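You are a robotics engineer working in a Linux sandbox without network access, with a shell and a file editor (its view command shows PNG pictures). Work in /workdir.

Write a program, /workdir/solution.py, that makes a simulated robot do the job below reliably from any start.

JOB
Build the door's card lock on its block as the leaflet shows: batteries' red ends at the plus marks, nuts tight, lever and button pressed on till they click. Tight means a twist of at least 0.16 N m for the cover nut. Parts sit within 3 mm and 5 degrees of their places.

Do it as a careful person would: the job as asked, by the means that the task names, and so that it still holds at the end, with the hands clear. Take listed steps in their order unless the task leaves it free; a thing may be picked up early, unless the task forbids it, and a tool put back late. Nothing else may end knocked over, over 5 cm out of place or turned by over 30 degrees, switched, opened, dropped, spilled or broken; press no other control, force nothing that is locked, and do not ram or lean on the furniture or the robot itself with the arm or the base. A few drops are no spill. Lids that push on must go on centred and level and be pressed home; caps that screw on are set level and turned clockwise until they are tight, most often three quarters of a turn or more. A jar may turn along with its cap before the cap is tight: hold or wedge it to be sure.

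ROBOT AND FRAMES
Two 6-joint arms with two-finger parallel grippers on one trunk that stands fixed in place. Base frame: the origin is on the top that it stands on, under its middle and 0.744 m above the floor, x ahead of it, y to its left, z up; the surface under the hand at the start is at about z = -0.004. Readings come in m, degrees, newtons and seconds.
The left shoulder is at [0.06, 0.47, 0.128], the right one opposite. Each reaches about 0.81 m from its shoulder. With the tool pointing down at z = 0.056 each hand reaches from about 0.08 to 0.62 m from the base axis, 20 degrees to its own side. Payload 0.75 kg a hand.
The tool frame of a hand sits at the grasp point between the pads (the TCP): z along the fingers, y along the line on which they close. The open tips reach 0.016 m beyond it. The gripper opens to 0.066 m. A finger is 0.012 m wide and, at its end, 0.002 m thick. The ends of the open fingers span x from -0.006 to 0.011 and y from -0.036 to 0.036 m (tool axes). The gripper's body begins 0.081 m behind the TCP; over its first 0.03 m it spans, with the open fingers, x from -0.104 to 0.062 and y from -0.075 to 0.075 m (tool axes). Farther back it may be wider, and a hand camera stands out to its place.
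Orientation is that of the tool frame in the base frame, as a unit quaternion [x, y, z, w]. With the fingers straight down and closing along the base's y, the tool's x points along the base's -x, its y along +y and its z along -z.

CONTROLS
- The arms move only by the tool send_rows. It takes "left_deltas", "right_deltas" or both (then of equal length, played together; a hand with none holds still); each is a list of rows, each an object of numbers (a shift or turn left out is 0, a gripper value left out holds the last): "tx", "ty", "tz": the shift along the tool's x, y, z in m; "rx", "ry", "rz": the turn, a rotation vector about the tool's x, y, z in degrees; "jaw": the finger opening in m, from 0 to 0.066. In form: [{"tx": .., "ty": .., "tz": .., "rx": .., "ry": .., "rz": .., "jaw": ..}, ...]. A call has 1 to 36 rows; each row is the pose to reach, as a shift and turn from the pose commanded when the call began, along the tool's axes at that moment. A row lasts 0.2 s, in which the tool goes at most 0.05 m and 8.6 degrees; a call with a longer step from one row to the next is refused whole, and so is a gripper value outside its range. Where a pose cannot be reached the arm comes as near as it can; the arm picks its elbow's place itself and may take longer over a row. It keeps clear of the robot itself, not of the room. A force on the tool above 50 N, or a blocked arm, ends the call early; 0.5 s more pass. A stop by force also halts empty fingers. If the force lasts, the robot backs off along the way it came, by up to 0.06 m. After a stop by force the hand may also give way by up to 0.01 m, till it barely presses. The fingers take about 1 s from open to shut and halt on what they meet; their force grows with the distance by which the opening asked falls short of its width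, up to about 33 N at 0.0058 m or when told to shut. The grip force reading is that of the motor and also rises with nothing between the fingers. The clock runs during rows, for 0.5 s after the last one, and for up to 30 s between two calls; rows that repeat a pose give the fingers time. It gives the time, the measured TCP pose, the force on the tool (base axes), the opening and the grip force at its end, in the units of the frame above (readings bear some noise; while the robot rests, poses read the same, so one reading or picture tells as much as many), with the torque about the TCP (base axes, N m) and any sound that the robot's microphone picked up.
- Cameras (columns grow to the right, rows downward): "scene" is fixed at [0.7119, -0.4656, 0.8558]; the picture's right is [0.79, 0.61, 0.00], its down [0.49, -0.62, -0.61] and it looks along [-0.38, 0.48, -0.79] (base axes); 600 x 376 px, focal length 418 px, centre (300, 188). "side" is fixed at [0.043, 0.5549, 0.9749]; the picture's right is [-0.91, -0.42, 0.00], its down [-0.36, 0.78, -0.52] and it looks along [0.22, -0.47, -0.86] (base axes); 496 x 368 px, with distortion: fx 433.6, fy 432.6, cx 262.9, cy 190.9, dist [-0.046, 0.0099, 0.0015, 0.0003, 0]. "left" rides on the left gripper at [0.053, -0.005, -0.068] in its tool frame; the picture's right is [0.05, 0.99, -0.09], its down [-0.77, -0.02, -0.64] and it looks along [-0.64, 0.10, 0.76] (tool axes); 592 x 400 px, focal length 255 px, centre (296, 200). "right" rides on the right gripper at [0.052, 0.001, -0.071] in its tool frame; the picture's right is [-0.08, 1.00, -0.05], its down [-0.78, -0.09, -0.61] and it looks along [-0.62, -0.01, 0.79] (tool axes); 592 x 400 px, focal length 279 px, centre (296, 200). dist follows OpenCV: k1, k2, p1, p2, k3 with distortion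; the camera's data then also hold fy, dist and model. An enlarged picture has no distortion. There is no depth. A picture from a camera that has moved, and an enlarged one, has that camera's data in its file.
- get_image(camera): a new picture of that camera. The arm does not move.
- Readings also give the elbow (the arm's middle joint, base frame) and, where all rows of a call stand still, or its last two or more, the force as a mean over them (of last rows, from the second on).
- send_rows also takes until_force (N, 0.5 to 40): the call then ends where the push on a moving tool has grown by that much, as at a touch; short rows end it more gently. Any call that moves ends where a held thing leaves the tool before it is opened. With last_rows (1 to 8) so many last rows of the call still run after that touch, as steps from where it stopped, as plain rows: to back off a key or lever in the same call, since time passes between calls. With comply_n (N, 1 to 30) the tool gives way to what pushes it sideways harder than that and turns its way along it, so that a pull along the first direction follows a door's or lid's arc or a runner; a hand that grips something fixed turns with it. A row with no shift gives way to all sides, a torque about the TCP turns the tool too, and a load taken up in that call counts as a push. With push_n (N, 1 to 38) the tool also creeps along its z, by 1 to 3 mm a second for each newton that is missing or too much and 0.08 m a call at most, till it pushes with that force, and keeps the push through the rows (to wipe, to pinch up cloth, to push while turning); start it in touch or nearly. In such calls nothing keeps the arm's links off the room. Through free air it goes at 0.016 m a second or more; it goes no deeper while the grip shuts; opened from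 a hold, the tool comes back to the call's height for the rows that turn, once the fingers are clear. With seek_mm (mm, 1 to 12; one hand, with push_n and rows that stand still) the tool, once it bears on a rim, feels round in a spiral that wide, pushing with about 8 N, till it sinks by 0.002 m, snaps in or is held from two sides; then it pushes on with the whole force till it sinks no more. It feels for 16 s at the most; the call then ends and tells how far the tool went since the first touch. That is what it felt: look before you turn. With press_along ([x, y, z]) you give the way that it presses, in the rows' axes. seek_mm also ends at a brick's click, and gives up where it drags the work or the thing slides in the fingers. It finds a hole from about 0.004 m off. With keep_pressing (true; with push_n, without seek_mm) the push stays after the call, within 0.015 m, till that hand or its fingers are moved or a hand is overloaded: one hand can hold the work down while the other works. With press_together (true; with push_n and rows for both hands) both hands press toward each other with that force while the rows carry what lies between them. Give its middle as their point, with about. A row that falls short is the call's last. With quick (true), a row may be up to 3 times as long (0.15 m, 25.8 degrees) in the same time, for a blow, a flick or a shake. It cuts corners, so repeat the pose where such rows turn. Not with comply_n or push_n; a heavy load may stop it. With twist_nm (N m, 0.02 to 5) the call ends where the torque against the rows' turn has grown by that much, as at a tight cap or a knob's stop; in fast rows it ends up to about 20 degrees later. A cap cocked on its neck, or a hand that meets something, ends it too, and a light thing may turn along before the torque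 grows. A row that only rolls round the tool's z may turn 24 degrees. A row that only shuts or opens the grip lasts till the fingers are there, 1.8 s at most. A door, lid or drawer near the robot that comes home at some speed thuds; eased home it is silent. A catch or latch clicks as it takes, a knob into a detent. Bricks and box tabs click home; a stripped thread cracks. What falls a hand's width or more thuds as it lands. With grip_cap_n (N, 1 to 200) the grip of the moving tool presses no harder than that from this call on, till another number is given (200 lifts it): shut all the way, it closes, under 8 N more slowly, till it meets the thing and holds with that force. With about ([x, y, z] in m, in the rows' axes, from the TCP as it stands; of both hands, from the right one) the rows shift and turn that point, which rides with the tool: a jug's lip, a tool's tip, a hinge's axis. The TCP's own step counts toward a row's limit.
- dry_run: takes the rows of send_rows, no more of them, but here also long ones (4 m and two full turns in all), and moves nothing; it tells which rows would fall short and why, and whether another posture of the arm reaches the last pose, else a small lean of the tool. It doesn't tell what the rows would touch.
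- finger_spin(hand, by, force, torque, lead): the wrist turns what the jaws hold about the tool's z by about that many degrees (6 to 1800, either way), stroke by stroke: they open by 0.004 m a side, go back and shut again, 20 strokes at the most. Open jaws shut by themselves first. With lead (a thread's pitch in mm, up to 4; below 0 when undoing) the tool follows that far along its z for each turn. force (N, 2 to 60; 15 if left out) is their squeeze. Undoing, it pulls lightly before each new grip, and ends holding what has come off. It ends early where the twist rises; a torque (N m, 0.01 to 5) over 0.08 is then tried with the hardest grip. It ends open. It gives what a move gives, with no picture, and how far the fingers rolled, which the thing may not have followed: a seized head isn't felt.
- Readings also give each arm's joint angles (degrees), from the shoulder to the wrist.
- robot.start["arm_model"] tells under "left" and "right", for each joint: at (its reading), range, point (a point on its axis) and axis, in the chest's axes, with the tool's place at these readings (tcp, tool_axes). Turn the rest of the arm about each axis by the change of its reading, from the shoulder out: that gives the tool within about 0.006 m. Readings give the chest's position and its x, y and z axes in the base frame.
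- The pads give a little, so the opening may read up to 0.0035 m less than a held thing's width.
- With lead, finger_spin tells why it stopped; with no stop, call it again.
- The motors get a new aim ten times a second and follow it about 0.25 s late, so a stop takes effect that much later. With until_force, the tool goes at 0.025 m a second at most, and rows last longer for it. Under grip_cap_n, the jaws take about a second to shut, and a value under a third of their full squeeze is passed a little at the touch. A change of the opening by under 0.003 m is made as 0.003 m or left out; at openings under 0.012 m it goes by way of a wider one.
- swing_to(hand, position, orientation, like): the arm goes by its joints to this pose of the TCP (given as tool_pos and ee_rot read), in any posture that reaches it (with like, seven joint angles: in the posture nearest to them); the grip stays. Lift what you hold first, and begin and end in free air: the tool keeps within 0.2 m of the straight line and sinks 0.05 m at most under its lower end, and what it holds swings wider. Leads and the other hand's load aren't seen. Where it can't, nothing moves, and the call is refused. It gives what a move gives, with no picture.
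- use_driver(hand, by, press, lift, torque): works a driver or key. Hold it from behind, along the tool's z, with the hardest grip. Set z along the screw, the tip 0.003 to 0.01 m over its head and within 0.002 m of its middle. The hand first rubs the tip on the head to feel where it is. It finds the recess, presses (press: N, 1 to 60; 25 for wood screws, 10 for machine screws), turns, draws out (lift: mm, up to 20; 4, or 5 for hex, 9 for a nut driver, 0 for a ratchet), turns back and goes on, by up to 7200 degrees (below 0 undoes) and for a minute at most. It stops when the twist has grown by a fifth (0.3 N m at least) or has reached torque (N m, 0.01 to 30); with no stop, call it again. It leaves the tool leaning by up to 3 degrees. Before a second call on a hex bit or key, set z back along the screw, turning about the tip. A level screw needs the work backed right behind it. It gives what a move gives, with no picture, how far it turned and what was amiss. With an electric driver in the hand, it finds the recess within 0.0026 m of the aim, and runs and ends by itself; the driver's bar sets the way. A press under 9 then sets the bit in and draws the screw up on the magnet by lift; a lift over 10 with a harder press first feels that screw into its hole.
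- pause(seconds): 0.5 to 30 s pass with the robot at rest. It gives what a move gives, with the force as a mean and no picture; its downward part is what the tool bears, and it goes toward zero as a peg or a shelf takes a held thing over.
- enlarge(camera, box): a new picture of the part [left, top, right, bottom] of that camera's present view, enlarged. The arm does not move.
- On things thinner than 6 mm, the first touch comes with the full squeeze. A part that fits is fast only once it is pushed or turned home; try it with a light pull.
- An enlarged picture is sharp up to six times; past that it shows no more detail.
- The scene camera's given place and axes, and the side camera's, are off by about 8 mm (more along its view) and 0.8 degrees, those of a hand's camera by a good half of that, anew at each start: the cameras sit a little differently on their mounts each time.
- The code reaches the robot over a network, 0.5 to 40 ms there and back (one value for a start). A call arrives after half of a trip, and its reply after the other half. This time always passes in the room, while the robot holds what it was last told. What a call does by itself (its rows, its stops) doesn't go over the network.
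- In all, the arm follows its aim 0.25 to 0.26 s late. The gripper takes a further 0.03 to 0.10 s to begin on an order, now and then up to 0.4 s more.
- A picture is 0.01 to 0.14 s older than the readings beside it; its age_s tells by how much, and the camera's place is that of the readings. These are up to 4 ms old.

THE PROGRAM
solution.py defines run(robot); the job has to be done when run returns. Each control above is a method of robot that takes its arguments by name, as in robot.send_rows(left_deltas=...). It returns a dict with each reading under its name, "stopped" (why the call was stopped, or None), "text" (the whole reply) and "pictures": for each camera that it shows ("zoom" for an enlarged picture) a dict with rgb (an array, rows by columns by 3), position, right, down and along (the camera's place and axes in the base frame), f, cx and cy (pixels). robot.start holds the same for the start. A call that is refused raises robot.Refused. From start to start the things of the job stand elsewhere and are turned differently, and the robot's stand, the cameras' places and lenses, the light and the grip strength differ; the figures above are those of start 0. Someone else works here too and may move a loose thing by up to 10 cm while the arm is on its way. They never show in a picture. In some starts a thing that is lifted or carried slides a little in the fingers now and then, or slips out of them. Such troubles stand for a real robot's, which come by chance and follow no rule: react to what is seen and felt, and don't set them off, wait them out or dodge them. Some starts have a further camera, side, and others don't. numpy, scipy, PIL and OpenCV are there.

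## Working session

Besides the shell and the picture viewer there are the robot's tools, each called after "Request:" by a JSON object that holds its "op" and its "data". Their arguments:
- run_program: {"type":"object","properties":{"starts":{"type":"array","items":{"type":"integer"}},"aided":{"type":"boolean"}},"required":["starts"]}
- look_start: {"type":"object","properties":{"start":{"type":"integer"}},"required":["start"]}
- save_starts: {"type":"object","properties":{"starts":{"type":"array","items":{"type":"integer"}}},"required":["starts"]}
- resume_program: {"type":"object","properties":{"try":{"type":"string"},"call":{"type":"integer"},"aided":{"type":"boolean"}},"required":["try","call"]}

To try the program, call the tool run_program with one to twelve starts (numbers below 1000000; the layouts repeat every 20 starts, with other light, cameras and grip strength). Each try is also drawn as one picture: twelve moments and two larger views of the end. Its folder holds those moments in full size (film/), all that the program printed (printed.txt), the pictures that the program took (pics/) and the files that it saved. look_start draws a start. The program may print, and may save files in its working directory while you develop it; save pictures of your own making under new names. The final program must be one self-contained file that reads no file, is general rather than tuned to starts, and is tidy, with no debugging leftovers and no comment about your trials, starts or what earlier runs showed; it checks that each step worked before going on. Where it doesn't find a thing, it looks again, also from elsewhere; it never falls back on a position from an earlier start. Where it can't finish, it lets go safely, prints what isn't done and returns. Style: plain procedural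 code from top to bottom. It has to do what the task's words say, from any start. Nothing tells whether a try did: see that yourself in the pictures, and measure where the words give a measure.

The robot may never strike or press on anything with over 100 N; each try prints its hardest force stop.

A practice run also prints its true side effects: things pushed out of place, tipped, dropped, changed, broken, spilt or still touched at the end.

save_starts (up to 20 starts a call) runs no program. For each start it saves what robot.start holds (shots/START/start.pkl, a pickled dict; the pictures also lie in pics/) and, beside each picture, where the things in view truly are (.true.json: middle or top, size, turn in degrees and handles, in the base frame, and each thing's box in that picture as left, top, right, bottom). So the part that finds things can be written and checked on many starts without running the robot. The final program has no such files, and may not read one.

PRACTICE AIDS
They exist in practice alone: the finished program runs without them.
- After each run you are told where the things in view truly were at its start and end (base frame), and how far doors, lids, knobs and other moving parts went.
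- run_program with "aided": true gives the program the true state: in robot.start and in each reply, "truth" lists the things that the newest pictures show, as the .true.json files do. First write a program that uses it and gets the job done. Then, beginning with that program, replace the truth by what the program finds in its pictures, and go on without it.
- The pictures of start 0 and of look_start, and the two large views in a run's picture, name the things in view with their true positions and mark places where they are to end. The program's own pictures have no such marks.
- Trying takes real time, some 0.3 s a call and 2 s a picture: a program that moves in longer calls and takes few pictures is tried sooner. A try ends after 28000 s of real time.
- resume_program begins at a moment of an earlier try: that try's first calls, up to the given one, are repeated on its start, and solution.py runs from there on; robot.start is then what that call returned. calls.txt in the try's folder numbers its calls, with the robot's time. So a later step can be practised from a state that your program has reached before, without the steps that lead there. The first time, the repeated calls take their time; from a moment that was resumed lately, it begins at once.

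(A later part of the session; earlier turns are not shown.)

```bash
cd /workdir && cat src/a_geom.py src/b_shape.py src/c_fit.py
```

```text
"""Builds the card lock on its block, step by step as the leaflet shows."""
import contextlib
import functools
import re

import cv2
import numpy as np
from scipy.optimize import least_squares, linprog
from scipy.spatial import cKDTree
from scipy.spatial.transform import Rotation

MM = 0.001
EX, EY, EZ = np.eye(3)


# ---------------------------------------------------------------- geometry

def unit(v):
    return v / np.maximum(np.linalg.norm(v, axis=-1, keepdims=True), 1e-12)


def turn(axis, degrees):
    """The pose that turns by so many degrees about an axis through the origin."""
    T = np.eye(4)
    T[:3, :3] = cv2.Rodrigues(unit(np.asarray(axis, float)) * np.radians(degrees))[0]
    return T


def shift(x, y=None, z=None):
    T = np.eye(4)
    T[:3, 3] = x if y is None else (x, y, z)
    return T


def frame(rotation, position):
    T = np.eye(4)
    T[:3, :3], T[:3, 3] = rotation, position
    return T


def inverse(T):
    return frame(T[:3, :3].T, -T[:3, :3].T @ T[:3, 3])


def carry(T, points):
    return np.asarray(points) @ T[:3, :3].T + T[:3, 3]


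def nudge(T, step):
    """T shifted by step[:3] and turned about its own origin by step[3:] (radians), both in the outer frame."""
    return frame(cv2.Rodrigues(np.asarray(step[3:], float))[0] @ T[:3, :3], T[:3, 3] + step[:3])


def gap(A, B):
    """The step that nudges pose A to pose B."""
    return np.r_[B[:3, 3] - A[:3, 3], Rotation.from_matrix(B[:3, :3] @ A[:3, :3].T).as_rotvec()]


def angle(a, b):
    return np.degrees(np.arccos(np.clip(unit(a) @ unit(b), -1, 1)))


def heading(v):
    return np.degrees(np.arctan2(v[1], v[0]))


def wrap(degrees, period=360):
    return (degrees + period / 2) % period - period / 2


def lean(a, b):
    """The smallest turn that takes direction a to direction b."""
    axis = np.cross(a, b)
    return turn(axis if np.linalg.norm(axis) > 1e-9 else np.cross(a, [0.6, 0.8, 0.01]), angle(a, b))


# ---------------------------------------------------------------- shapes
# A shape is a list of pieces.  A piece has edge samples, each a row of: point, direction, the normals of the two
# faces that meet there, radius of rounding.  A solid piece also has the planes that bound it.  Sizes in mm.

def edge_rows(points, along, normal_a, normal_b, radius):
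    rows = np.zeros((len(points), 13))
    rows[:, 0:3], rows[:, 3:6], rows[:, 6:9], rows[:, 9:12] = np.asarray(points) * MM, along, normal_a, normal_b
    rows[:, 12] = radius * MM
    return rows


def line(a, b, normal_a, normal_b, radius=0.0):
    a, b = np.asarray(a, float), np.asarray(b, float)
    length = np.linalg.norm(b - a)
    n = int(np.clip(3.2 * np.sqrt(np.round(length)), 2, 60))
    points = a + np.outer((np.arange(n) + 0.7) / (n + 0.4), b - a)
    return edge_rows(points, unit(b - a), normal_a, normal_b, radius)


def rim(corners, z, face=EZ, radius=0.0, flat=False):
    """The edges round a face, corners given anticlockwise; flat for a print or a hole on the face."""
    rows = []
    for a, b in zip(corners, np.roll(corners, -1, 0)):
        out = unit(np.array([b[1] - a[1], a[0] - b[0], 0.0]))
        rows.append(line((*a, z), (*b, z), face, face if flat else out, radius))
    return np.vstack(rows)


def ring(x, y, size, z, face=EZ, radius=0.0, flat=False):
    n = int(10 * np.sqrt(np.round(size + 2 * radius)))
    a = np.arange(n) * 2 * np.pi / n
    out = np.c_[np.cos(a), np.sin(a), 0 * a]
    return edge_rows(out * size / 2 + (x, y, z), np.cross(EZ, out), face, face if flat else out, radius)


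def rectangle(x, y, length, width):
    return np.array([[1, -1], [1, 1], [-1, 1], [-1, -1]]) * (length / 2, width / 2) + (x, y)


def prism_planes(normals, reach, z0, z1):
    sides = np.c_[normals, np.zeros(len(normals)), np.asarray(reach) * MM]
    return np.vstack([sides, [0, 0, 1, z1 * MM], [0, 0, -1, -z0 * MM]])


def box(x, y, length, width, z0, z1, radius=0.0, rims='top bottom sides'):
    corners = rectangle(x, y, length - 2 * radius, width - 2 * radius)
    sides = np.array([-EY, EX, EY, -EX, -EY])
    rows = [np.zeros((0, 13))]
    if 'top' in rims:
        rows.append(rim(corners, z1 - radius, EZ, radius))
    if 'bottom' in rims:
        rows.append(rim(corners, z0 + radius, -EZ, radius))
    if 'sides' in rims:
        rows += [line((*c, z0 + radius), (*c, z1 - radius), sides[i], sides[i + 1], radius) for i, c in enumerate(corners)]
    reach = sides[:4, :2] @ (x, y) + np.array([width, length, width, length]) / 2
    return {'edges': np.vstack(rows), 'planes': prism_planes(sides[:4, :2], reach, z0, z1), 'slack': 0.3 + 0.6 * radius}


def disc(x, y, size, z0, z1, radius=0.0, rims='top bottom'):
    rows = [line((x, y, z0 + radius), (x, y, z1 - radius), 0, 0, side * size / 2) for side in (1, -1)]
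    if 'top' in rims:
        rows.append(ring(x, y, size - 2 * radius, z1 - radius, EZ, radius))
    if 'bottom' in rims:
        rows.append(ring(x, y, size - 2 * radius, z0 + radius, -EZ, radius))
    a = np.arange(12) * np.pi / 6
    sides = np.c_[np.cos(a), np.sin(a)]
    return {'edges': np.vstack(rows), 'planes': prism_planes(sides, sides @ (x, y) + size * 0.483, z0, z1),
            'slack': 0.2 + 0.6 * radius}


def toothed(size, root, teeth, tip_share, foot_share, z):
    """The top edge of a wheel with flat-topped teeth, one of them on the x axis."""
    a = (np.arange(teeth)[:, None] + np.array([-foot_share, -tip_share, tip_share, foot_share]) / 2) * 2 * np.pi / teeth
    corners = (np.stack([np.cos(a), np.sin(a)], -1) * np.array([root, size, size, root])[:, None] / 2).reshape(-1, 2)
    ends = np.roll(corners, -1, 0)
    along = unit(np.c_[ends - corners, np.zeros(len(ends))])
    return mark(edge_rows(np.c_[(corners + ends) / 2, np.full(len(ends), z)], along, EZ, EZ, 0))


def wedge(foot, head, edges=range(12)):
    """The solid between two rings of four corners each.  Edges 0-3 join the rings, 4-7 lie round the foot, 8-11 the head."""
    corners = np.array([*foot, *head], float)
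    faces = [(i, (i + 1) % 4, (i + 1) % 4 + 4, i + 4) for i in range(4)] + [(0, 1, 2, 3), (4, 5, 6, 7)]
    middles = np.array([corners[list(face)].mean(0) for face in faces])
    normals = unit(np.array([np.cross(corners[c] - corners[a], corners[d] - corners[b]) for a, b, c, d in faces]))
    normals *= np.sign(((middles - corners.mean(0)) * normals).sum(1))[:, None]
    joins = [(i, i + 4, i, (i - 1) % 4) for i in range(4)] + [(i + k, (i + 1) % 4 + k, i, 4 + k // 4) for k in (0, 4) for i in range(4)]
    rows = [line(corners[a], corners[b], normals[c], normals[d]) for a, b, c, d in (joins[i] for i in edges)]
    return {'edges': np.vstack([np.zeros((0, 13)), *rows]), 'planes': np.c_[normals, (middles * normals).sum(1) * MM], 'slack': 0.6}


def mark(edges):
    return {'edges': edges}


def round_hole(x, y, size, z, face=EZ):
    return mark(ring(x, y, size, z, face, flat=True))


def band(size, z):
    """A line drawn round a cylinder."""
    rows = ring(0, 0, size, z)
    rows[:, 6:9] = rows[:, 9:12]
    return mark(rows)


def patch(x, y, length, width, z, face=EZ):
    return mark(rim(rectangle(x, y, length, width), z, face, flat=True))


def moved(piece, T):
    edges = piece['edges'].copy()
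    edges[:, :12] = (edges[:, :12].reshape(-1, 3) @ T[:3, :3].T).reshape(-1, 12)
    edges[:, :3] += T[:3, 3]
    piece = dict(piece, edges=edges)
    if 'planes' in piece:
        normals = piece['planes'][:, :3] @ T[:3, :3].T
        piece['planes'] = np.c_[normals, piece['planes'][:, 3] + normals @ T[:3, 3]]
    return piece


def shape(*pieces):
    solids = [p for p in pieces if 'planes' in p]
    planes = np.tile([0, 0, 0, 1.0], (len(solids), max([len(p['planes']) for p in solids], default=1), 1))
    for i, p in enumerate(solids):
        planes[i, :len(p['planes'])] = p['planes']
    edges = np.vstack([p['edges'] for p in pieces])
    points = edges[:, :3] + edges[:, 12:] * unit(edges[:, 6:9] + edges[:, 9:12])
    middle = (points.min(0) + points.max(0)) / 2
    return {'pieces': pieces, 'edges': edges, 'points': points, 'planes': planes, 'middle': middle,
            'slack': np.array([p['slack'] * MM for p in solids]), 'radius': np.linalg.norm(points - middle, axis=1).max()}


def joined(placed):
    """One shape of several, each given with its pose."""
    return shape(*[moved(piece, pose) for body, pose in placed for piece in body['pieces']])


def outside(points, body):
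    """Roughly how far each point lies outside the body."""
    return (body['planes'][..., :3] @ points.T - body['planes'][..., 3:]).max(1).min(0)


def clearance(body, pose, obstacles, enough=0.03):
    """Roughly the least distance from a body to obstacles (shape, pose), up to enough."""
    for other, place in obstacles:
        T = inverse(place) @ pose
        if np.linalg.norm(carry(T, body['middle']) - other['middle']) < body['radius'] + other['radius'] + enough:
            enough = min(enough, outside(carry(T, body['points']), other).min(), outside(carry(inverse(T), other['points']), body).min())
    return enough


def hidden(points, eye, body, margin=0.0):
    """Which points the body hides from the eye, all in the body's frame."""
    normals, reach = body['planes'][..., :3], body['planes'][..., 3] - body['slack'][:, None] + margin
    at_eye = (normals @ eye - reach)[..., None]
    at_point = normals @ points.T - reach[..., None]
    cross = at_eye / (at_eye - at_point + 1e-15)
    enter = np.where(at_eye > 0, np.where(at_point > 0, 2, cross), 0).max(1)
    leave = np.where((at_eye <= 0) & (at_point > 0), cross, 1).min(1)
    return (enter < leave).any(0)


def outline(body, eye):
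    """The body's edges as seen from the eye: points, directions and which samples show."""
    rows = body['edges']
    points, along, normal_a, normal_b, radius = rows[:, 0:3], rows[:, 3:6], rows[:, 6:9], rows[:, 9:12], rows[:, 12]
    sight = eye - points
    sight -= along * (sight * along).sum(1, keepdims=True)
    far = np.maximum(np.linalg.norm(sight, axis=1), 1e-6)
    sight /= far[:, None]
    facing_a, facing_b = (normal_a * sight).sum(1), (normal_b * sight).sum(1)
    out = np.cross(along, sight)
    out *= np.where((out * (normal_a + normal_b)).sum(1) < 0, -1, 1)[:, None]
    rod = ~normal_a.any(1)
    shows = np.where(radius == 0, np.maximum(facing_a, facing_b) > 0.03, rod | (facing_a * facing_b < 0))
    shows &= far > 1.2 * np.abs(radius)
    graze = np.clip(radius / far, -1, 1)
    points = points + radius[:, None] * (out * np.sqrt(1 - graze ** 2)[:, None] + sight * graze[:, None])
    shows[shows] = ~hidden(points[shows], eye, body)
    return points, along, shows


# ---------------------------------------------------------------- fitting shapes to pictures

def prepare(picture):
    """A picture made ready for edge work, its tones in proportion to the light."""
    tones = cv2.GaussianBlur((picture['rgb'].astype(np.float32) / 255) ** 2, (0, 0), 0.8)
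    return {'rgb': picture['rgb'], 'tones': tones, 'hues': (tones + 0.002) / (tones.sum(2, keepdims=True) + 0.006), 'f': picture['f'],
            'centre': np.array([picture['cx'] - 0.5, picture['cy'] - 0.5])}


def project(picture, points):
    return picture['centre'] + picture['f'] * points[..., :2] / np.maximum(points[..., 2:], 1e-4)


def sample(image, where):
    where = where.astype(np.float32)
    return cv2.remap(image, where[..., 0], where[..., 1], cv2.INTER_LINEAR, borderMode=cv2.BORDER_REPLICATE)


def seen_edges(body, pose, screens=()):
    """Edge samples that neither the body nor a screen (shape, pose, margin) hides; poses in the camera's frame."""
    points, along, shows = outline(body, inverse(pose)[:3, 3])
    for other, place, margin in screens:
        back = inverse(place)
        shows[shows] = ~hidden(carry(back @ pose, points[shows]), back[:3, 3], other, margin)
    return points[shows], along[shows], np.flatnonzero(shows)


def in_picture(picture, points, along, border=3):
    """Pixel places and pixel normals of edge samples (camera frame), and which of them lie in the picture."""
    at = project(picture, points)
    way = along[:, :2] - points[:, :2] * along[:, 2:] / np.maximum(points[:, 2:], 1e-4)
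    size = np.array(picture['tones'].shape[1::-1])
    inside = (points[:, 2] > 0.01) & (at > border).all(1) & (at < size - 1 - border).all(1)
    return at, unit(way[:, ::-1] * (1, -1)), inside & (np.linalg.norm(way, axis=1) > 0.15)


def find_steps(image, at, normal, reach):
    """For each sample the three clearest steps in tone along its normal: their offsets (pixels) and clearness (0..1)."""
    offsets = np.arange(-reach - 2, reach + 3)
    comb = at[:, None] + offsets[None, :, None] * normal[:, None]
    side = (normal[:, ::-1] * (1.5, -1.5))[:, None]
    left, middle, right = (sample(image, comb + k * side) for k in (-1, 0, 1))
    tones = (left + middle + right) / 3
    slope = np.linalg.norm(tones[:, 2:] - tones[:, :-2], axis=2)
    skew = np.linalg.norm(right - left, axis=2)[:, 2:-2] / 1.5
    before, peak, after = slope[:, :-2], slope[:, 1:-1], slope[:, 2:]
    faint = 0.02 * (tones[:, 2:-2].mean(2) + 0.0016) ** 1.5
    clear = peak ** 2 / (peak ** 2 + faint + 6 * skew ** 2) * ((peak >= before) & (peak > after))
    exact = offsets[2:-2] + (after - before) / np.maximum(4 * peak - 2 * before - 2 * after, 1e-6)
    best = np.argsort(-clear * (1 - 0.3 * np.abs(offsets[2:-2]) / reach), 1)[:, :3]
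    return np.take_along_axis(exact, best, 1), np.take_along_axis(clear, best, 1)


def match_edges(pictures, body, pose, screens, reach):
    """Pairs each seen edge sample with planes through the eye on which it may lie.  reach is in metres."""
    points, along, index = seen_edges(body, pose, screens)
    placed, along = carry(pose, points), along @ pose[:3, :3].T
    free, found = np.ones(len(points), bool), []
    for picture in sorted(pictures, key=lambda p: -p['f']):
        at, normal, use = in_picture(picture, placed, along)
        use &= free
        free &= ~use
        if use.any():
            pixel = placed[use, 2] / picture['f']
            pixels = int(np.clip(reach / np.median(pixel), 3, 40))
            offset, clear = find_steps(picture[body.get('by', 'tones')], at[use], normal[use], pixels)
            level = (((at[use] - picture['centre']) * normal[use]).sum(1)[:, None] + offset) / picture['f']
            found.append((points[use], normal[use], level, clear, pixel, index[use]))
    return [np.concatenate(column) for column in zip(*found)] if found else None


def misfit(matches, pose, width):
    """Each sample's distance from its likeliest step (m), its weight, and how the distance changes with the pose."""
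    points, normal, level, clear, pixel, _ = matches
    placed = carry(pose, points)
    distance = (normal * placed[:, :2]).sum(1)[:, None] - level * placed[:, 2:]
    width = np.maximum(width, 0.9 * pixel)[:, None]
    weight = clear / (1 + (distance / width) ** 2) ** 2
    rows, best = np.arange(len(points)), weight.argmax(1)
    slope = np.c_[normal, -level[rows, best]]
    return distance[rows, best], weight[rows, best], np.c_[slope, np.cross(placed - pose[:3, 3], slope)]


def stiffness(across, along, twist, tilt, axis=EZ, pivot=np.zeros(3)):
    """How firmly a pose is expected: within so many mm across and along an axis, and degrees about it and away from it.

    The pivot, given from the pose's origin, is the point that the shifts refer to."""
    part = np.outer(axis, axis)
    K, lever = np.zeros((6, 6)), np.eye(6)
    K[:3, :3] = part / (along * MM) ** 2 + (np.eye(3) - part) / (across * MM) ** 2
    K[3:, 3:] = part / np.radians(twist) ** 2 + (np.eye(3) - part) / np.radians(tilt) ** 2
    lever[:3, 3:] = np.cross(np.eye(3), pivot).T
    return lever.T @ K @ lever


def fit(pictures, body, pose, screens=(), reach=3 * MM, prior=None, expected=None):
    """Draws a pose (camera frame) onto the edges in pictures from one viewpoint.

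    Gives the pose, the share of its edges that were found, and how firmly they fix it."""
    prior = stiffness(20, 20, 20, 20) if prior is None else prior
    expected = pose if expected is None else expected
    weight, firmness = np.zeros(1), np.zeros((6, 6))
    for width in np.geomspace(reach / 2, 0.15 * MM, 4):
        matches = match_edges(pictures, body, pose, screens, 2.2 * width)
        if matches is None or len(matches[0]) < 12:
            return pose, 0.0, np.zeros((6, 6))
        noise = np.maximum(2.5 * matches[4], 1.5 * width)
        for _ in range(5):
            distance, weight, slope = misfit(matches, pose, width)
            pull = slope.T * (weight / noise ** 2)
            firmness = pull @ slope
            pose = nudge(pose, np.linalg.solve(firmness + prior, prior @ gap(pose, expected) - pull @ distance))
    return pose, misfit(matches, pose, 0.35 * MM)[1].mean(), firmness


def fit_widely(picture, body, pose, screens, scatter, prior, count=8):
    """The best of several fits that start up to about scatter (m) away from a pose: its pose and share."""
    swing = np.degrees(1.5 * scatter / body['radius'])
    spread = np.linalg.inv(prior + stiffness(scatter / MM, scatter / MM, swing, swing))
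    starts = np.random.default_rng(0).multivariate_normal(np.zeros(6), spread, count // 2)
    fits = [fit([picture], body, nudge(pose, start), screens, 2.5 * MM, prior, pose)[:2] for start in (np.zeros(6), *starts, *-starts)]
    return max(fits, key=lambda f: f[1] - 0.005 * gap(pose, f[0]) @ prior @ gap(pose, f[0]))


def support(picture, body, pose, screens):
    """How well a picture bears out a pose, up to 1: the outline has to be in view, and to be found in all its directions."""
    matches = match_edges([picture], body, pose, screens, 1 * MM)
    if matches is None:
        return 0.0
    sights = unit(carry(pose, matches[0]))
    length = 1 / cKDTree(sights).query_ball_point(sights, 1.5 * MM / np.linalg.norm(pose[:3, 3]), return_length=True)
    ways = np.radians(np.arange(0, 180, 22.5))
    facing = (matches[1] @ (np.cos(ways), np.sin(ways))) ** 4 * length[:, None]
    shares = misfit(matches, pose, 0.35 * MM)[1] @ facing / (facing.sum(0) + 0.01)
    in_view = len(sights) / max(len(seen_edges(body, pose)[0]), 1)
    return np.sqrt(shares.min() * shares.mean()) * min(in_view / 0.6, 1)


def flatten(picture, ground, half, cell):
    """The picture's tones on a square of the ground plane (its pose in the camera's frame), and where there are any."""
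    n = int(half / cell)
    from_cells = np.c_[ground[:3, :2] * cell, carry(ground, (-n * cell, -n * cell, 0))]
    warp = np.array([[picture['f'], 0, picture['centre'][0]], [0, picture['f'], picture['centre'][1]], [0, 0, 1]]) @ from_cells
    blur = 0.4 * cell * picture['f'] / max(ground[2, 3], 0.03)
    tones = cv2.GaussianBlur(picture['tones'], (0, 0), blur) if blur > 0.6 else picture['tones']
    flags, size = cv2.INTER_LINEAR | cv2.WARP_INVERSE_MAP, (2 * n + 1, 2 * n + 1)
    covered = cv2.warpPerspective(np.ones(tones.shape[:2], np.float32), warp, size, flags=flags)
    return cv2.warpPerspective(tones, warp, size, flags=flags, borderMode=cv2.BORDER_REPLICATE), covered > 0.99


def grain(tones, covered):
    """The direction of the edges at each place, as a vector at twice their angle and up to 1 long."""
    tones = np.sqrt(np.sqrt(tones + 0.0004))
    gx, gy = cv2.Sobel(tones, -1, 1, 0, scale=0.25), cv2.Sobel(tones, -1, 0, 1, scale=0.25)
    moments = np.dstack([(gx * gx - gy * gy).sum(2), 2 * (gx * gy).sum(2), (gx * gx + gy * gy).sum(2)])
    moments = cv2.GaussianBlur(moments, (0, 0), 0.6)
    return cv2.GaussianBlur(moments[..., :2] / (moments[..., 2:] + 0.05 ** 2) * covered[..., None], (0, 0), 0.7)


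def cast(points, along, ground, cell):
    """Edge samples (camera frame) thrown onto the ground plane: their cells and their grain."""
    back = inverse(ground)
    eye, ends = back[:3, 3], carry(back, np.stack([points, points + along * 1e-4]))
    ends = (eye + (ends - eye) * (eye[2] / np.maximum(eye[2] - ends[..., 2:], 1e-3)))[..., :2] / cell
    cells, first = np.unique(np.round(ends[0]) @ (1, 1j), return_index=True)
    way = unit(ends[1] - ends[0])[first]
    return np.c_[cells.real, cells.imag].astype(int), np.c_[way[:, 1] ** 2 - way[:, 0] ** 2, -2 * way[:, 0] * way[:, 1]]


def match_grain(field, cells, pattern, n):
    """How well the pattern at these cells fits the field, for every shift of up to n cells from its middle."""
    middle = len(field) // 2
    keep = (np.abs(cells) <= middle - n).all(1)
    if keep.sum() < 8:
        return np.zeros((2 * n + 1, 2 * n + 1), np.float32)
    cells, low, high = cells[keep], cells[keep].min(0), cells[keep].max(0)
    stamp = np.zeros((*(high - low + 1)[::-1], 2), np.float32)
    np.add.at(stamp, tuple((cells - low).T[::-1]), pattern[keep] / len(cells))
    window = field[middle - n + low[1]:middle + n + high[1] + 1, middle - n + low[0]:middle + n + high[0] + 1]
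    return cv2.matchTemplate(window, stamp, cv2.TM_CCORR)


def search(picture, body, poses, ground, radius, cell, screens=(), keep=4):
    """The best few of these poses (camera frame), each slid by up to radius along the ground plane."""
    stamps = []
    for pose in poses:
        points, along, _ = seen_edges(body, pose, screens)
        points, along = carry(pose, points), along @ pose[:3, :3].T
        use = in_picture(picture, points, along, -0.5 * radius * picture['f'] / max(pose[2, 3], 0.05))[2]
        if use.sum() >= 8:
            stamps.append((pose, *cast(points[use], along[use], ground, cell)))
    if not stamps:
        return []
    n = int(radius / cell)
    half = min(max(np.abs(cells).max() for _, cells, _ in stamps) + n + 2, 450) * cell
    field, peaks = grain(*flatten(picture, ground, half, cell)), []
    for pose, cells, pattern in stamps:
        score = match_grain(field, cells, pattern, n)
        rows, columns = np.nonzero(score >= cv2.dilate(score, np.ones((5, 5), np.uint8)))
        for i in np.argsort(-score[rows, columns])[:4]:
            slide = ground[:3, :2] @ (columns[i] - n, rows[i] - n) * cell
            peaks.append((score[rows[i], columns[i]], shift(slide) @ pose))
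    return sorted(peaks, key=lambda peak: -peak[0])[:keep]
```

```bash
cd /workdir && cat src/d_parts.py src/e_arm.py
```

```text
# ---------------------------------------------------------------- the lock's parts and the work board
# The block's frame has its origin on the middle of the steel plate, x towards the battery end and the label at -y.
# Each part's frame sits at its foot and is turned as the part is in the finished lock.

BOARD_TOP, TABLE_TOP, COVER_TOP = -46, -57, 29
SPINDLE_STAND = (-240, 50)
NUT_PITCH = 0.8 * MM
TWIST_LEAST, TWIST_AIM = 0.16, 0.205  # N m: what counts as tight, and that with a margin
SPINDLE_X, BOLT_X, STUD_X, HOLDER_X, SLOT_PITCH, SPINDLE_DEPTH = -55, -102, 136, 87, 17.8, 20


def pin(x, y, size, height, tip, foot=0):
    return [disc(x, y, size, foot, height - 2, rims='' if foot else 'bottom'), round_hole(x, y, tip, height)]


BLOCK = shape(
    box(0, 0, 340, 110, BOARD_TOP, -2, 1.5, 'top sides'), box(0, 0, 292.1, 55.1, -2, 0, 0, 'top'),
    patch(SPINDLE_X, 0, 8.7, 8.7, 0), *pin(BOLT_X, 0, 5.9, 38, 3.6),
    *[p for x in (-STUD_X, STUD_X) for p in [disc(x, 0, 8.9, 0, 26), *pin(x, 0, 4.9, 39, 3, 26)]],
    *[p for x, y in ((-12, 14), (-12, -14), (24, 18), (24, -18), (53.5, 0), (120.5, 0)) for p in pin(x, y, 3.9, 9, 1.6)])
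BOARD = shape(box(0, -60, 778, 328, TABLE_TOP, BOARD_TOP))
TABLE = shape(box(0, 0, 3000, 3000, TABLE_TOP - 40, TABLE_TOP, 0, 'bottom'))
FIXTURES = shape(
    box(*SPINDLE_STAND, 32, 32, BOARD_TOP, BOARD_TOP + 22), box(-316, -175, 12, 30, BOARD_TOP, BOARD_TOP + 22),
    *[box(x, y + side, 6, 3, BOARD_TOP, BOARD_TOP + 3) for x in (226, 264) for y in (-50, 0, 50) for side in (-7.5, 7.5)])
LEAFLET = shape(moved(box(0, 25, 426, 50, 0, 302), shift(0, 110 * MM, TABLE_TOP * MM) @ turn(EX, -30)))
ROBOT_FEET = shape(disc(0, 0, 116, -20, 170), *[p for y in (470, -470) for p in (
    box(60, y, 218, 218, -20, 2), disc(60, y, 218, 0, 14), disc(60, y, 136, 0, 75), disc(60, y, 116, 75, 170))])


def holder_shape():
    pieces = [box(0, 0, 54.4, 54, 0, 3.7, 0, 'bottom')]
    for side in (1, -1):
        pieces += [box(side * 27.25, 0, 2.6, 54.1, 0, 15.4), box(0, side * 26.2, 52, 1.7, 0, 10.3, 0, 'top'),
                   box(0, side * 8.9, 52, 2.45, 0, 10.1, 0, 'top'), box(side * 33.2, 0, 9.2, 15.2, 0, 3.3, 0, 'top'),
                   round_hole(side * 33.5, 0, 6, 3.3)]
    for y, plus in ((SLOT_PITCH, 17.2), (0, -17.2), (-SLOT_PITCH, 17.2)):
        pieces += [patch(plus, y, 13.5, 11.2, 3.8), patch(-plus, y, 8.4, 2.2, 3.8)]
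    return shape(*pieces)


def cover_shape():
    """The strokes printed on the reader fix the cover lengthwise when its holes are out of view."""
    strokes = ((6, -10.5, -7.5), (31.1, -14.5, -3.3), (43.1, -14.5, -3.3), (45.5, -12.5, -5.3), (53.9, -10.5, -7.5),
               *[(x, 7, 11) for x in (15.8, 26.5, 33.5, 44.2)])
    return shape(box(0, 0, 300.3, 63.1, 0, 30.8), box(30, 0, 84.8, 35.9, 28, 41.5, 3),
                 *[round_hole(x, 0, size, 30.8) for x, size in ((-STUD_X, 6.4), (BOLT_X, 8.8), (SPINDLE_X, 13.3), (STUD_X, 6.4))],
                 *[mark(line((x, y0, 41.4), (x, y1, 41.4), EZ, EZ)) for x, y0, y1 in strokes])


def nut_shape():
    slopes = np.radians(np.arange(5, 35, 6))
    out = np.c_[np.sin(slopes), 0 * slopes, np.cos(slopes)]
    dome = mark(edge_rows(15.9 * out + 1.1 * EZ, np.cross(EY, out), out @ turn(EZ, 15)[:3, :3], out @ turn(EZ, -15)[:3, :3], 0.01))
    knurl = mark(line((10, 0.35, 1), (10, 0.35, 13), EX, EX)[::3])
    return shape(disc(0, 0, 19.8, 0, 14.2, rims='bottom'), toothed(20.1, 19.15, 24, 0.26, 0.8, 14.2), round_hole(0, 0, 17.85, 14.2),
                 round_hole(0, 0, 5.6, 0, -EZ), *[moved(piece, turn(EZ, by)) for by in range(0, 360, 30) for piece in (dome, knurl)])


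def lever_shape():
    """The lever mirrors too much to be fitted by its tones, so it goes by hue; its short ends count twice."""
    handle = box(0, -44.4, 21.2, 110.3, 22, 36, 3)
    ends = mark(handle['edges'][np.abs(handle['edges'][:, 3]) > 0.9])
    return dict(shape(disc(0, 0, 42, 0, 3.4), disc(0, 0, 24, 8, 22, rims=''), handle, ends), by='hues')


def grip(width, low, height, yaws, x=0, y=0):
    """A way to hold a part: the fingers close at these yaws, bear on it at this height and reach down to low."""
    return {'width': width * MM, 'low': low * MM, 'at': np.array([x, y, height]) * MM, 'yaws': yaws}


ALONG, ACROSS, ROUND = (0, 180), (90, 270), tuple(np.arange(0, 360, 15))

# period: the turn about z that leaves a part as it was, 0 for any.  twins: further turns that leave it looking nearly so.
# middle: its middle (mm).  tips, overhangs: the tilts at which it can also rest, on the flat and over the board's edge.
PARTS = {
    'spindle': {
        'body': shape(box(0, 0, 7.7, 7.7, 0, 68, 0, 'sides bottom'), patch(0, 0, 7.3, 7.3, 68)),
        'period': 90, 'middle': (0, 0, 34), 'tips': (90,), 'grips': [grip(8, 50, 58, ALONG + ACROSS)]},
    'cassette': {
        'body': shape(disc(0, 0, 43.8, 0, 11.2, rims='bottom'), round_hole(0, 0, 42.5, 12), patch(0, 0, 8.7, 8.7, 12)),
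        'period': 90, 'twins': (22.5, 45, 67.5), 'middle': (0, 0, 6), 'overhangs': (16, 24, 32), 'weight': 0.8, 'grips': [grip(44, 2, 7, ROUND)]},
    'bush': {
        'body': shape(disc(0, 0, 24, 0, 13), round_hole(0, 0, 6.85, 13)),
        'period': 0, 'middle': (0, 0, 6.5), 'tips': (90,), 'overhangs': (30, 42), 'grips': [grip(24, 2.5, 8, ROUND)]},
    'wheel': {
        'body': shape(disc(0, 0, 31, 0, 12, rims=''), toothed(32.1, 28.15, 16, 0.26, 0.75, 12), patch(0, 0, 8.7, 8.7, 12)),
        'period': 90, 'twins': (22.5, 45, 67.5), 'middle': (0, 0, 6), 'overhangs': (23, 33),
        'grips': [grip(31, 2, 7, tuple(np.arange(11.25, 360, 22.5)))]},
    'motor': {
        'body': shape(box(0, 0, 21.8, 39.8, 0, 5.8), box(0, 0, 21.8, 18.8, 5.9, 21, 3.85), round_hole(0, 14.05, 5.65, 5.8),
                      round_hole(0, -14.05, 5.65, 5.8)),
        'period': 180, 'middle': (0, 0, 10.5), 'overhangs': (18, 30), 'grips': [grip(19, 10, 14.5, ALONG), grip(22, 8, 13.5, ACROSS)]},
    'circuit': {
        'body': shape(box(0, 0, 35.6, 47.7, 0, 4), box(-2, 0, 18, 22, 4, 17, 1), box(13.5, 0, 6.8, 17.8, 4, 10.9),
                      round_hole(0, 18, 5.9, 4), round_hole(0, -18, 5.9, 4),
                      *[patch(x, y, 4.1, 2.1, 4.9) for x in (-14, -8, 10) for y in (-20, -15, 15, 20)]),
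        'period': 360, 'twins': (180,), 'middle': (0, 0, 8.5), 'overhangs': (14, 23), 'grips': [grip(22, 7, 12, ALONG, -2)]},
    'holder': {
        'body': holder_shape(), 'period': 360, 'twins': (90, 180, 270), 'middle': (0, 0, 7.7), 'overhangs': (11, 18),
        'grips': [grip(54, 2, 6.5, ALONG)]},
    'battery': {
        'body': shape(*[moved(p, shift(0, 0, 7 * MM) @ turn(EY, 90)) for p in (disc(0, 0, 14, -25, 23.9), band(14, 12))]),
        'period': 360, 'twins': (180,), 'middle': (0, 0, 7), 'overhangs': (16,), 'grips': [grip(14, 3.5, 7, ALONG)],
        'top': grip(0, 14, 14, ALONG)},
    'cover': {
        'body': cover_shape(), 'period': 360, 'middle': (0, 0, 21), 'weight': 4.5, 'grips': [grip(36, 32.5, 36.5, ALONG, 4)]},
    'nut': {
        'body': nut_shape(), 'period': 0, 'twins': (5, 10), 'middle': (0, 0, 8.5), 'tips': (90, 126), 'overhangs': (36,),
        'grips': [grip(20, 3, 8.5, ROUND)]},
    'lever': {
        'body': lever_shape(), 'period': 360, 'middle': (0, -39.5, 18), 'tips': (8, 16, 23), 'weight': 1.5, 'grips': [grip(22, 23, 29, ACROSS, 0, -16)],
        'top': grip(0, 36, 36, ROUND, 0, -8)},
    'button': {
        'body': shape(disc(0, 0, 21.9, 0, 12, rims='bottom'), disc(0, 0, 25.9, 11.5, 23, 2.3), round_hole(0, 0, 22.5, 23),
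                      round_hole(0, 0, 6.6, 0, -EZ)),
        'period': 0, 'middle': (0, 0, 11.5), 'tips': (80,), 'overhangs': (32,), 'grips': [grip(26, 10, 17, ROUND)],
        'top': grip(0, 23, 23, ROUND)},
}


def dots(xs, ys, z):
    return np.array([(x, y, z) for x in xs for y in ys]) * MM


# Shares of red, green and blue light, and points of each part that show them.
HUES = {'red': (0.72, 0.13, 0.15), 'brass': (0.55, 0.34, 0.11), 'blue': (0.1, 0.27, 0.63), 'plain': (0.33, 0.35, 0.32), 'green': (0.23, 0.51, 0.26)}
PAINT = {
    'spindle': [('plain', dots((-1, 1), (-1, 1), 68))],
    'cassette': [('plain', dots((-12, 12), (-12, 0, 12), 12))],
    'bush': [('red', dots((-6, 6), (-5, 0, 5), 9))],
    'wheel': [('plain', dots((-8, 8), (-7, 0, 7), 12))],
    'motor': [('brass', dots((-7, 7), (-17, 17), 5.8)), ('plain', dots((-5, 5), (-3, 3), 21))],
    'circuit': [('plain', dots((-6, 2), (-6, 6), 17))],
    'holder': [('red', dots((13, 21), (-21, -14.5, 14.5, 21), 4)), ('plain', dots((-4, 4), (-18, 0, 18), 4))],
    'battery': [('blue', dots((-20, -12, -4, 4), (0,), 7)), ('red', dots((17, 20), (-2, 2), 10))],
    'cover': [('brass', dots((-120, -80, -35, 90, 115), (-18, 18), 31)), ('plain', dots((0, 20, 40, 60), (-10, 10), 42))],
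    'nut': [('plain', dots((-4, 4), (-4, 0, 4), 11))],
    'lever': [('brass', dots((-6, 6), (-92, -70, -48, -26, 0), 30))],
    'button': [('brass', ring(0, 0, 20, 21)[::4, :3])],
}
# The score above which a sighting of each kind is trusted.  Half of it will do for want of a better one.
SURE = {'spindle': 0.42, 'cassette': 0.36, 'bush': 0.46, 'wheel': 0.44, 'motor': 0.44, 'circuit': 0.34, 'holder': 0.38, 'battery': 0.38,
        'cover': 0.45, 'nut': 0.3, 'lever': 0.34, 'button': 0.3}


def finger_pieces(opening, sections, edges=range(12)):
    """Both fingers in the tool's frame, from their sections: x from and to, y from and to beyond the pad, z."""
    pieces = []
    for side in (1, -1):
        rings = [(np.array([[x1, y0, z], [x0, y0, z], [x0, y1, z], [x1, y1, z]]) + (0, opening / 2 / MM, 0)) * (1, side, 1)
                 for x0, x1, y0, y1, z in sections]
        pieces += [wedge(a, b, edges) for a, b in zip(rings, rings[1:])]
    return pieces


FINGER = ((-1.2, 8.65, 0, 1.5, 16), (-14.4, 15.7, 3.7, 17.6, -20), (-21, 19, 7, 33, -42), (-24, 25, 8, 27, -62))


@functools.lru_cache(maxsize=None)
def hand_bulk(millimetres):
    """The fingers at this opening with their pads, the gripper's body, its camera and the wrist."""
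    fingers = finger_pieces(millimetres * MM, ((-2.5, 9, 0, 2, 16), (-15, 17, 0, 19, -20), (-22, 22, 0, 34, -42), (-30, 30, 0, 40, -81)))
    return shape(*fingers, box(-21, 0, 174, 158, -150, -77), box(55, 0, 36, 50, -90, -58), disc(0, 0, 90, -250, -150))


def step(kind, x, y, z, entry, yaw=0, **more):
    """A step of the leaflet: where the part's foot ends up (mm), and how far above that it meets its pin or hole."""
    return {'kind': kind, 'seat': shift(x * MM, y * MM, z * MM) @ turn(EZ, yaw), 'entry': entry * MM, 'hover': (entry + 20) * MM, **more}


STEPS = [
    step('spindle', SPINDLE_X, 0, -SPINDLE_DEPTH, SPINDLE_DEPTH),
    step('cassette', SPINDLE_X, 0, 0, 68 - SPINDLE_DEPTH, on='spindle'),
    step('bush', BOLT_X, 0, 0, 38),
    step('wheel', SPINDLE_X, 0, 12, 56 - SPINDLE_DEPTH, on='spindle'),
    step('motor', -12, 0, 0, 9),
    step('circuit', 24, 0, 0, 9),
    step('holder', HOLDER_X, 0, 0, 9),
    *[step('battery', HOLDER_X, side * SLOT_PITCH, 3, 9, 0 if side else 180, on='holder', short=4 * MM, bite=2.5 * MM) for side in (0, 1, -1)],
    step('cover', 0, 0, -2, 24, hover=72 * MM, first_view=2, then=13 * MM, play=1.7 * MM),
    *[step('nut', side * STUD_X, 0, COVER_TOP, 10, tilts=(0,), bite=2.5 * MM, roll=140) for side in (1, -1)],
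    step('lever', SPINDLE_X, 0, COVER_TOP, 39 - SPINDLE_DEPTH, on='spindle', clicks=True, droops=(4, 8)),
    step('button', BOLT_X, 0, COVER_TOP, 9, clicks=True)]

# ---------------------------------------------------------------- the arms

UPPER_ARM, FOREARM, HAND_LENGTH, ELBOW_SET = np.hypot(0.06, 0.3), 0.3, 0.1997, np.degrees(np.arctan2(0.06, 0.3))
JOINT_LOW, JOINT_HIGH = np.array([-170, -100, 8, -170, 8, -171]), np.array([170, 67, 174, 170, 122, 171])
LEAST_REVERSAL = np.array([0.04, 0.15, 0.15, 0.12, 0.12, 0.2])
JOINT_STIFFNESS = np.array([3.4, 3.5, 3.5, 1.4, 2.0, 1.0])  # N m per degree
DOWN = turn(EY, 180)
OPEN = 0.066


class Trouble(Exception):
    """A step went wrong in a way that calls for a fresh look and another attempt."""


def spin(axis, degrees):
    c, s = np.cos(np.radians(degrees)), np.sin(np.radians(degrees))
    return np.array([[c, -s, 0], [s, c, 0], [0, 0, 1]] if axis == 'z' else [[c, 0, s], [0, 1, 0], [-s, 0, c]])


def forward(arm, q):
    """The tool's pose that the robot reckons from six joint angles."""
    waist = spin('z', arm['sense'] * q[0])
    forearm = waist @ spin('y', q[1] + q[2])
    tool = forearm @ spin('z', arm['sense'] * q[3]) @ spin('y', q[4]) @ spin('z', arm['sense'] * q[5])
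    upper = waist @ spin('y', q[1] + ELBOW_SET)
    return frame(tool, arm['shoulder'] + upper[:, 2] * UPPER_ARM + forearm[:, 2] * FOREARM + tool[:, 2] * HAND_LENGTH)


def backward(arm, T):
    """The joint angles for a reckoned pose, elbow up; beyond reach, those of the stretched arm."""
    wrist = T[:3, 3] - T[:3, 2] * HAND_LENGTH - arm['shoulder']
    far, waist = np.linalg.norm(wrist), heading(wrist)
    line_of_sight = np.degrees(np.arccos(wrist[2] / far))
    upper, lower = (np.degrees(np.arccos(np.clip((a * a + far * far - b * b) / (2 * a * far), -1, 1)))
                    for a, b in ((UPPER_ARM, FOREARM), (FOREARM, UPPER_ARM)))
    rest = (spin('z', waist) @ spin('y', line_of_sight + lower)).T @ T[:3, :3]
    return np.array([arm['sense'] * waist, line_of_sight - upper - ELBOW_SET, upper + lower + ELBOW_SET,
                     arm['sense'] * heading(rest[:2, 2]), np.degrees(np.arccos(np.clip(rest[2, 2], -1, 1))),
                     arm['sense'] * heading((-rest[2, 0], rest[2, 1]))])


def tool_at(arm, q=None):
    """Where the tool truly is at these joint readings (by default the present ones)."""
    return arm['trim'] @ shift(arm['base']) @ forward(arm, (arm['q'] if q is None else q) + arm['offsets'])


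def joints_for(arm, T):
    return backward(arm, shift(-arm['base']) @ inverse(arm['trim']) @ T) - arm['offsets']


def joint_room(q):
    """How many degrees the joints are from their limits; a nearly stretched elbow counts as one."""
    return min((q - JOINT_LOW).min(), (JOINT_HIGH - q).min(), q[2] - 32)


def give(arm, q, force):
    """By how many degrees each joint gives way to a downward force on the tool."""
    heights = np.array([forward(arm, q + 0.1 * step)[2, 3] for step in np.eye(6)])
    return -force * (heights - forward(arm, q)[2, 3]) / np.radians(0.1) / JOINT_STIFFNESS


def softness(arm, q):
    """By how many degrees each joint sags under the arm and its load, and by how many its friction holds it back."""
    forearm = np.sin(np.radians(q[1] + q[2]))
    tool = forward(arm, q * (0, 1, 1, 1, 1, 1))[0, 2]
    elbow_load = FOREARM * forearm + 0.08 * tool
    shoulder_load = elbow_load + 1.3 * UPPER_ARM * np.sin(np.radians(q[1] + ELBOW_SET))
    sag = np.array([0, 2.1 * shoulder_load, 1.4 * elbow_load, 0, 0, 0]) + (give(arm, q, arm['load']) if arm['load'] else 0)
    return sag, np.array([0.12, 0.1 + 0.55 * abs(sag[1]), 0.42, 0.15, 0.25, 0.15])


def new_arm(robot, name):
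    start, picture = robot.start, robot.start['pictures'][name]
    side = 1 if name == 'left' else -1
    arm = {'robot': robot, 'name': name, 'side': side, 'sense': -side, 'shoulder': np.array([0.06, 0.47 * side, 0.128]),
           'offsets': np.zeros(6), 'base': np.zeros(3), 'trim': np.eye(4), 'held': None, 'load': 0, 'clicked': False, 'jaw': OPEN,
           'lens': {key: picture[key] for key in ('f', 'cx', 'cy')}, 'size': np.array(picture['rgb'].shape[1::-1]),
           'lag': np.zeros((6, 2)), 'doubt': np.tile(np.diag([0.3, 0.1]) ** 2, (6, 1, 1)), 'way': np.zeros(6)}
    read(arm, start)
    axes = Rotation.from_matrix(np.column_stack([picture['right'], picture['down'], picture['along']])).as_matrix()
    arm['mount'] = inverse(forward(arm, arm['q'])) @ frame(axes, picture['position'])
    lose_track(arm)
    return arm


def read(arm, reply):
    name = arm['name']
    rough = forward(arm, np.delete(reply[name + '_joint angles'], 2))
    arm['q'] = backward(arm, frame(rough[:3, :3], reply[name + '_tool_pos']))
    arm['opening'], arm['force'], arm['torque'] = reply[name + '_opening'], np.array(reply[name + '_force']), reply[name + '_wrist_torque']
    for sound in re.findall('snap|click|pop', ' '.join(re.findall('heard:.*', reply['text']))):
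        arm['clicked'] = sound != 'pop'
    return reply


def aim_for(arm, q, way):
    """The command that brings the joints to q when they come to it in these directions."""
    sag, friction = softness(arm, q)
    return q - sag - arm['lag'][:, 0] + way * (friction + arm['lag'][:, 1])


def lose_track(arm):
    """After the robot has changed its own command, reckons that command from the readings."""
    arm['command'] = aim_for(arm, arm['q'], arm['way'])
    arm['lost'] = True


def regain_track(arm):
    """In free air, gives the robot its command afresh, so that rows count from a known pose again."""
    arm['way'] = np.zeros(6)
    arm['command'] = aim_for(arm, arm['q'], arm['way'])
    pose = forward(arm, arm['command'])
    try:
        read(arm, arm['robot'].swing_to(hand=arm['name'], position=pose[:3, 3].tolist(), like=np.insert(arm['q'], 2, 0).tolist(),
                                        orientation=Rotation.from_matrix(pose[:3, :3]).as_quat().tolist()))
        arm['lost'] = False
    except arm['robot'].Refused:
        arm['doubt'][:, 0, 0] += 0.3 ** 2


def learn_lag(arm, travel):
    """Updates each moved joint's sag and friction from where it came to rest (a small Kalman filter)."""
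    surprise = aim_for(arm, arm['q'], arm['way']) - arm['command']
    for j in np.flatnonzero(travel > 0):
        doubt, seen = arm['doubt'][j], np.array([1, -arm['way'][j]])
        doubt += np.diag([0.03, 0.01]) ** 2 * (1 + min(np.linalg.norm(travel), 60) / 3)
        gain = doubt @ seen / (seen @ doubt @ seen + 0.06 ** 2)
        arm['lag'][j] += gain * surprise[j]
        doubt -= np.outer(gain, seen @ doubt)


def rows_between(start, poses):
    """Rows, as send_rows takes them, from a commanded pose to further ones."""
    steps = [gap(np.eye(4), inverse(start) @ T) for T in poses]
    return [dict(zip(('tx', 'ty', 'tz', 'rx', 'ry', 'rz'), map(float, np.r_[s[:3], np.degrees(s[3:])]))) for s in steps]


def send(arm, rows, **options):
    try:
        return read(arm, arm['robot'].send_rows(**{arm['name'] + '_deltas': rows}, **options))
    except arm['robot'].Refused as refusal:
        raise Trouble(f'a move was refused ({refusal})')


def drive(arm, aims, **options):
    """Sends joint commands, a row each.  Gives the last reply."""
    for first in range(0, len(aims), 36):
        some = aims[first:first + 36]
        rows = rows_between(forward(arm, arm['command']), [forward(arm, aim) for aim in some])
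        reply = send(arm, [dict(row, jaw=arm['jaw']) for row in rows], **options)
        arm['command'] = some[-1]
        if reply['stopped']:
            lose_track(arm)
            if arm['held'] and 'left the tool' in reply['stopped']:
                raise Trouble(f"the {arm['held']['item']['kind']} slipped out of the fingers")
            break
    return reply


def ramp(start, end, pace=0.7):
    return list(np.linspace(start, end, 2 + int(np.abs(end - start).max() / pace))[1:])


def follow(arm, path, free=True, **options):
    """Takes the joints through a list of readings, a row each, making up for their sag and friction.

    free says that nothing is touched on the way."""
    q, command, aims = arm['q'], arm['command'], []
    travel = np.abs(np.array(path) - q).max(0)
    stirred = travel > np.where((path[-1] - q) * arm['way'] < 0, LEAST_REVERSAL, 0.04)
    for goal in path:
        arm['way'] = np.where(stirred & (np.abs(goal - q) > 1e-3), np.sign(goal - q), arm['way'])
        aims = aims or ramp(command, np.where(stirred, aim_for(arm, q, arm['way']), command))
        aims.append(np.where(stirred, aim_for(arm, goal, arm['way']), command))
        q = goal
    reply = drive(arm, aims + aims[-1:], **options)
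    if free and not reply['stopped']:
        learn_lag(arm, travel * stirred)
    return reply


def press(arm, goal, force):
    """Aims for a pose, and so far beyond it with each joint that the tool bears straight down with about this force."""
    q = joints_for(arm, goal)
    beyond = give(arm, q, force)
    arm['way'] = np.sign(np.round(q + beyond - arm['q'], 1))
    aim = aim_for(arm, q, arm['way']) + beyond
    return drive(arm, ramp(arm['command'], aim, 0.5) + [aim] * 2)


def relax(arm):
    """Takes all push off the tool, leaving it where it is."""
    arm['way'] = np.zeros(6)
    return drive(arm, ramp(arm['command'], aim_for(arm, arm['q'], arm['way']), 1.0))


def eased(count):
    """Shares of a way, one for each row, that start and end gently."""
    steps = np.minimum(np.minimum(np.arange(count) + 1, 0.6 * np.arange(count, 0, -1)), 2)
    return np.cumsum(steps) / steps.sum()


def straight(arm, goal, pace=0.012):
    """Joint readings along the straight line to a pose, at about pace metres a row."""
    start = tool_at(arm)
    step = gap(start, goal)
    count = int(max(np.linalg.norm(step[:3]) / pace, np.degrees(np.linalg.norm(step[3:])) / 4) * 1.2) + 2
    path = [joints_for(arm, nudge(start, step * share)) for share in eased(count)]
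    if min(map(joint_room, path)) < min(joint_room(arm['q']), 0) - 3 or np.abs(np.diff([arm['q'], *path], axis=0)).max() > 25:
        raise Trouble('a pose is out of reach')
    return path


def sweep(arm, start, goal):
    """Joint readings evenly from one posture to another."""
    poses = [forward(arm, start + (goal - start) * share) for share in np.linspace(0, 1, 7)]
    steps = np.array([gap(a, b) for a, b in zip(poses, poses[1:])])
    rows = 6 * max(np.linalg.norm(steps[:, :3], axis=1).max() / 0.03, np.degrees(np.linalg.norm(steps[:, 3:], axis=1).max()) / 6.5)
    return [start + (goal - start) * share for share in eased(int(rows) + 3)]


def glide(arm, goal, pace=0.012, free=True):
    return follow(arm, straight(arm, goal, pace), free)


def settle(arm, goal, within, pace=0.008):
    """Glides to a pose through free air, and again while the tool is farther from it than within (m)."""
    for _ in range(4):
        if glide(arm, goal, pace)['stopped']:
            raise Trouble('the hand met something')
        if np.linalg.norm(gap(tool_at(arm), goal)[:3] * (1, 1, 0.7)) < within:
            return


def set_jaw(arm, opening, force=200):
    arm['jaw'] = float(np.clip(opening, 0, OPEN))
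    return send(arm, [{'jaw': arm['jaw']}] * 2, grip_cap_n=force)


def roll(arm, by):
    """Turns the wrist alone, clockwise as seen from behind."""
    reply = send(arm, [{'rz': float(a)} for a in ramp(0, by, 22)])
    arm['command'] = arm['command'] + (0, 0, 0, 0, 0, arm['sense'] * by)
    arm['way'][5] = arm['sense'] * np.sign(by)
    if reply['stopped']:
        lose_track(arm)


def twist_on(arm, count):
    """The twist against a clockwise roll (N m), as a mean of the last reading and so many more."""
    torques = [arm['torque']] + [send(arm, [{'rz': 0}])[arm['name'] + '_wrist_torque'] for _ in range(count)]
    return -np.mean(torques, axis=0) @ forward(arm, arm['q'])[:3, 2]
```

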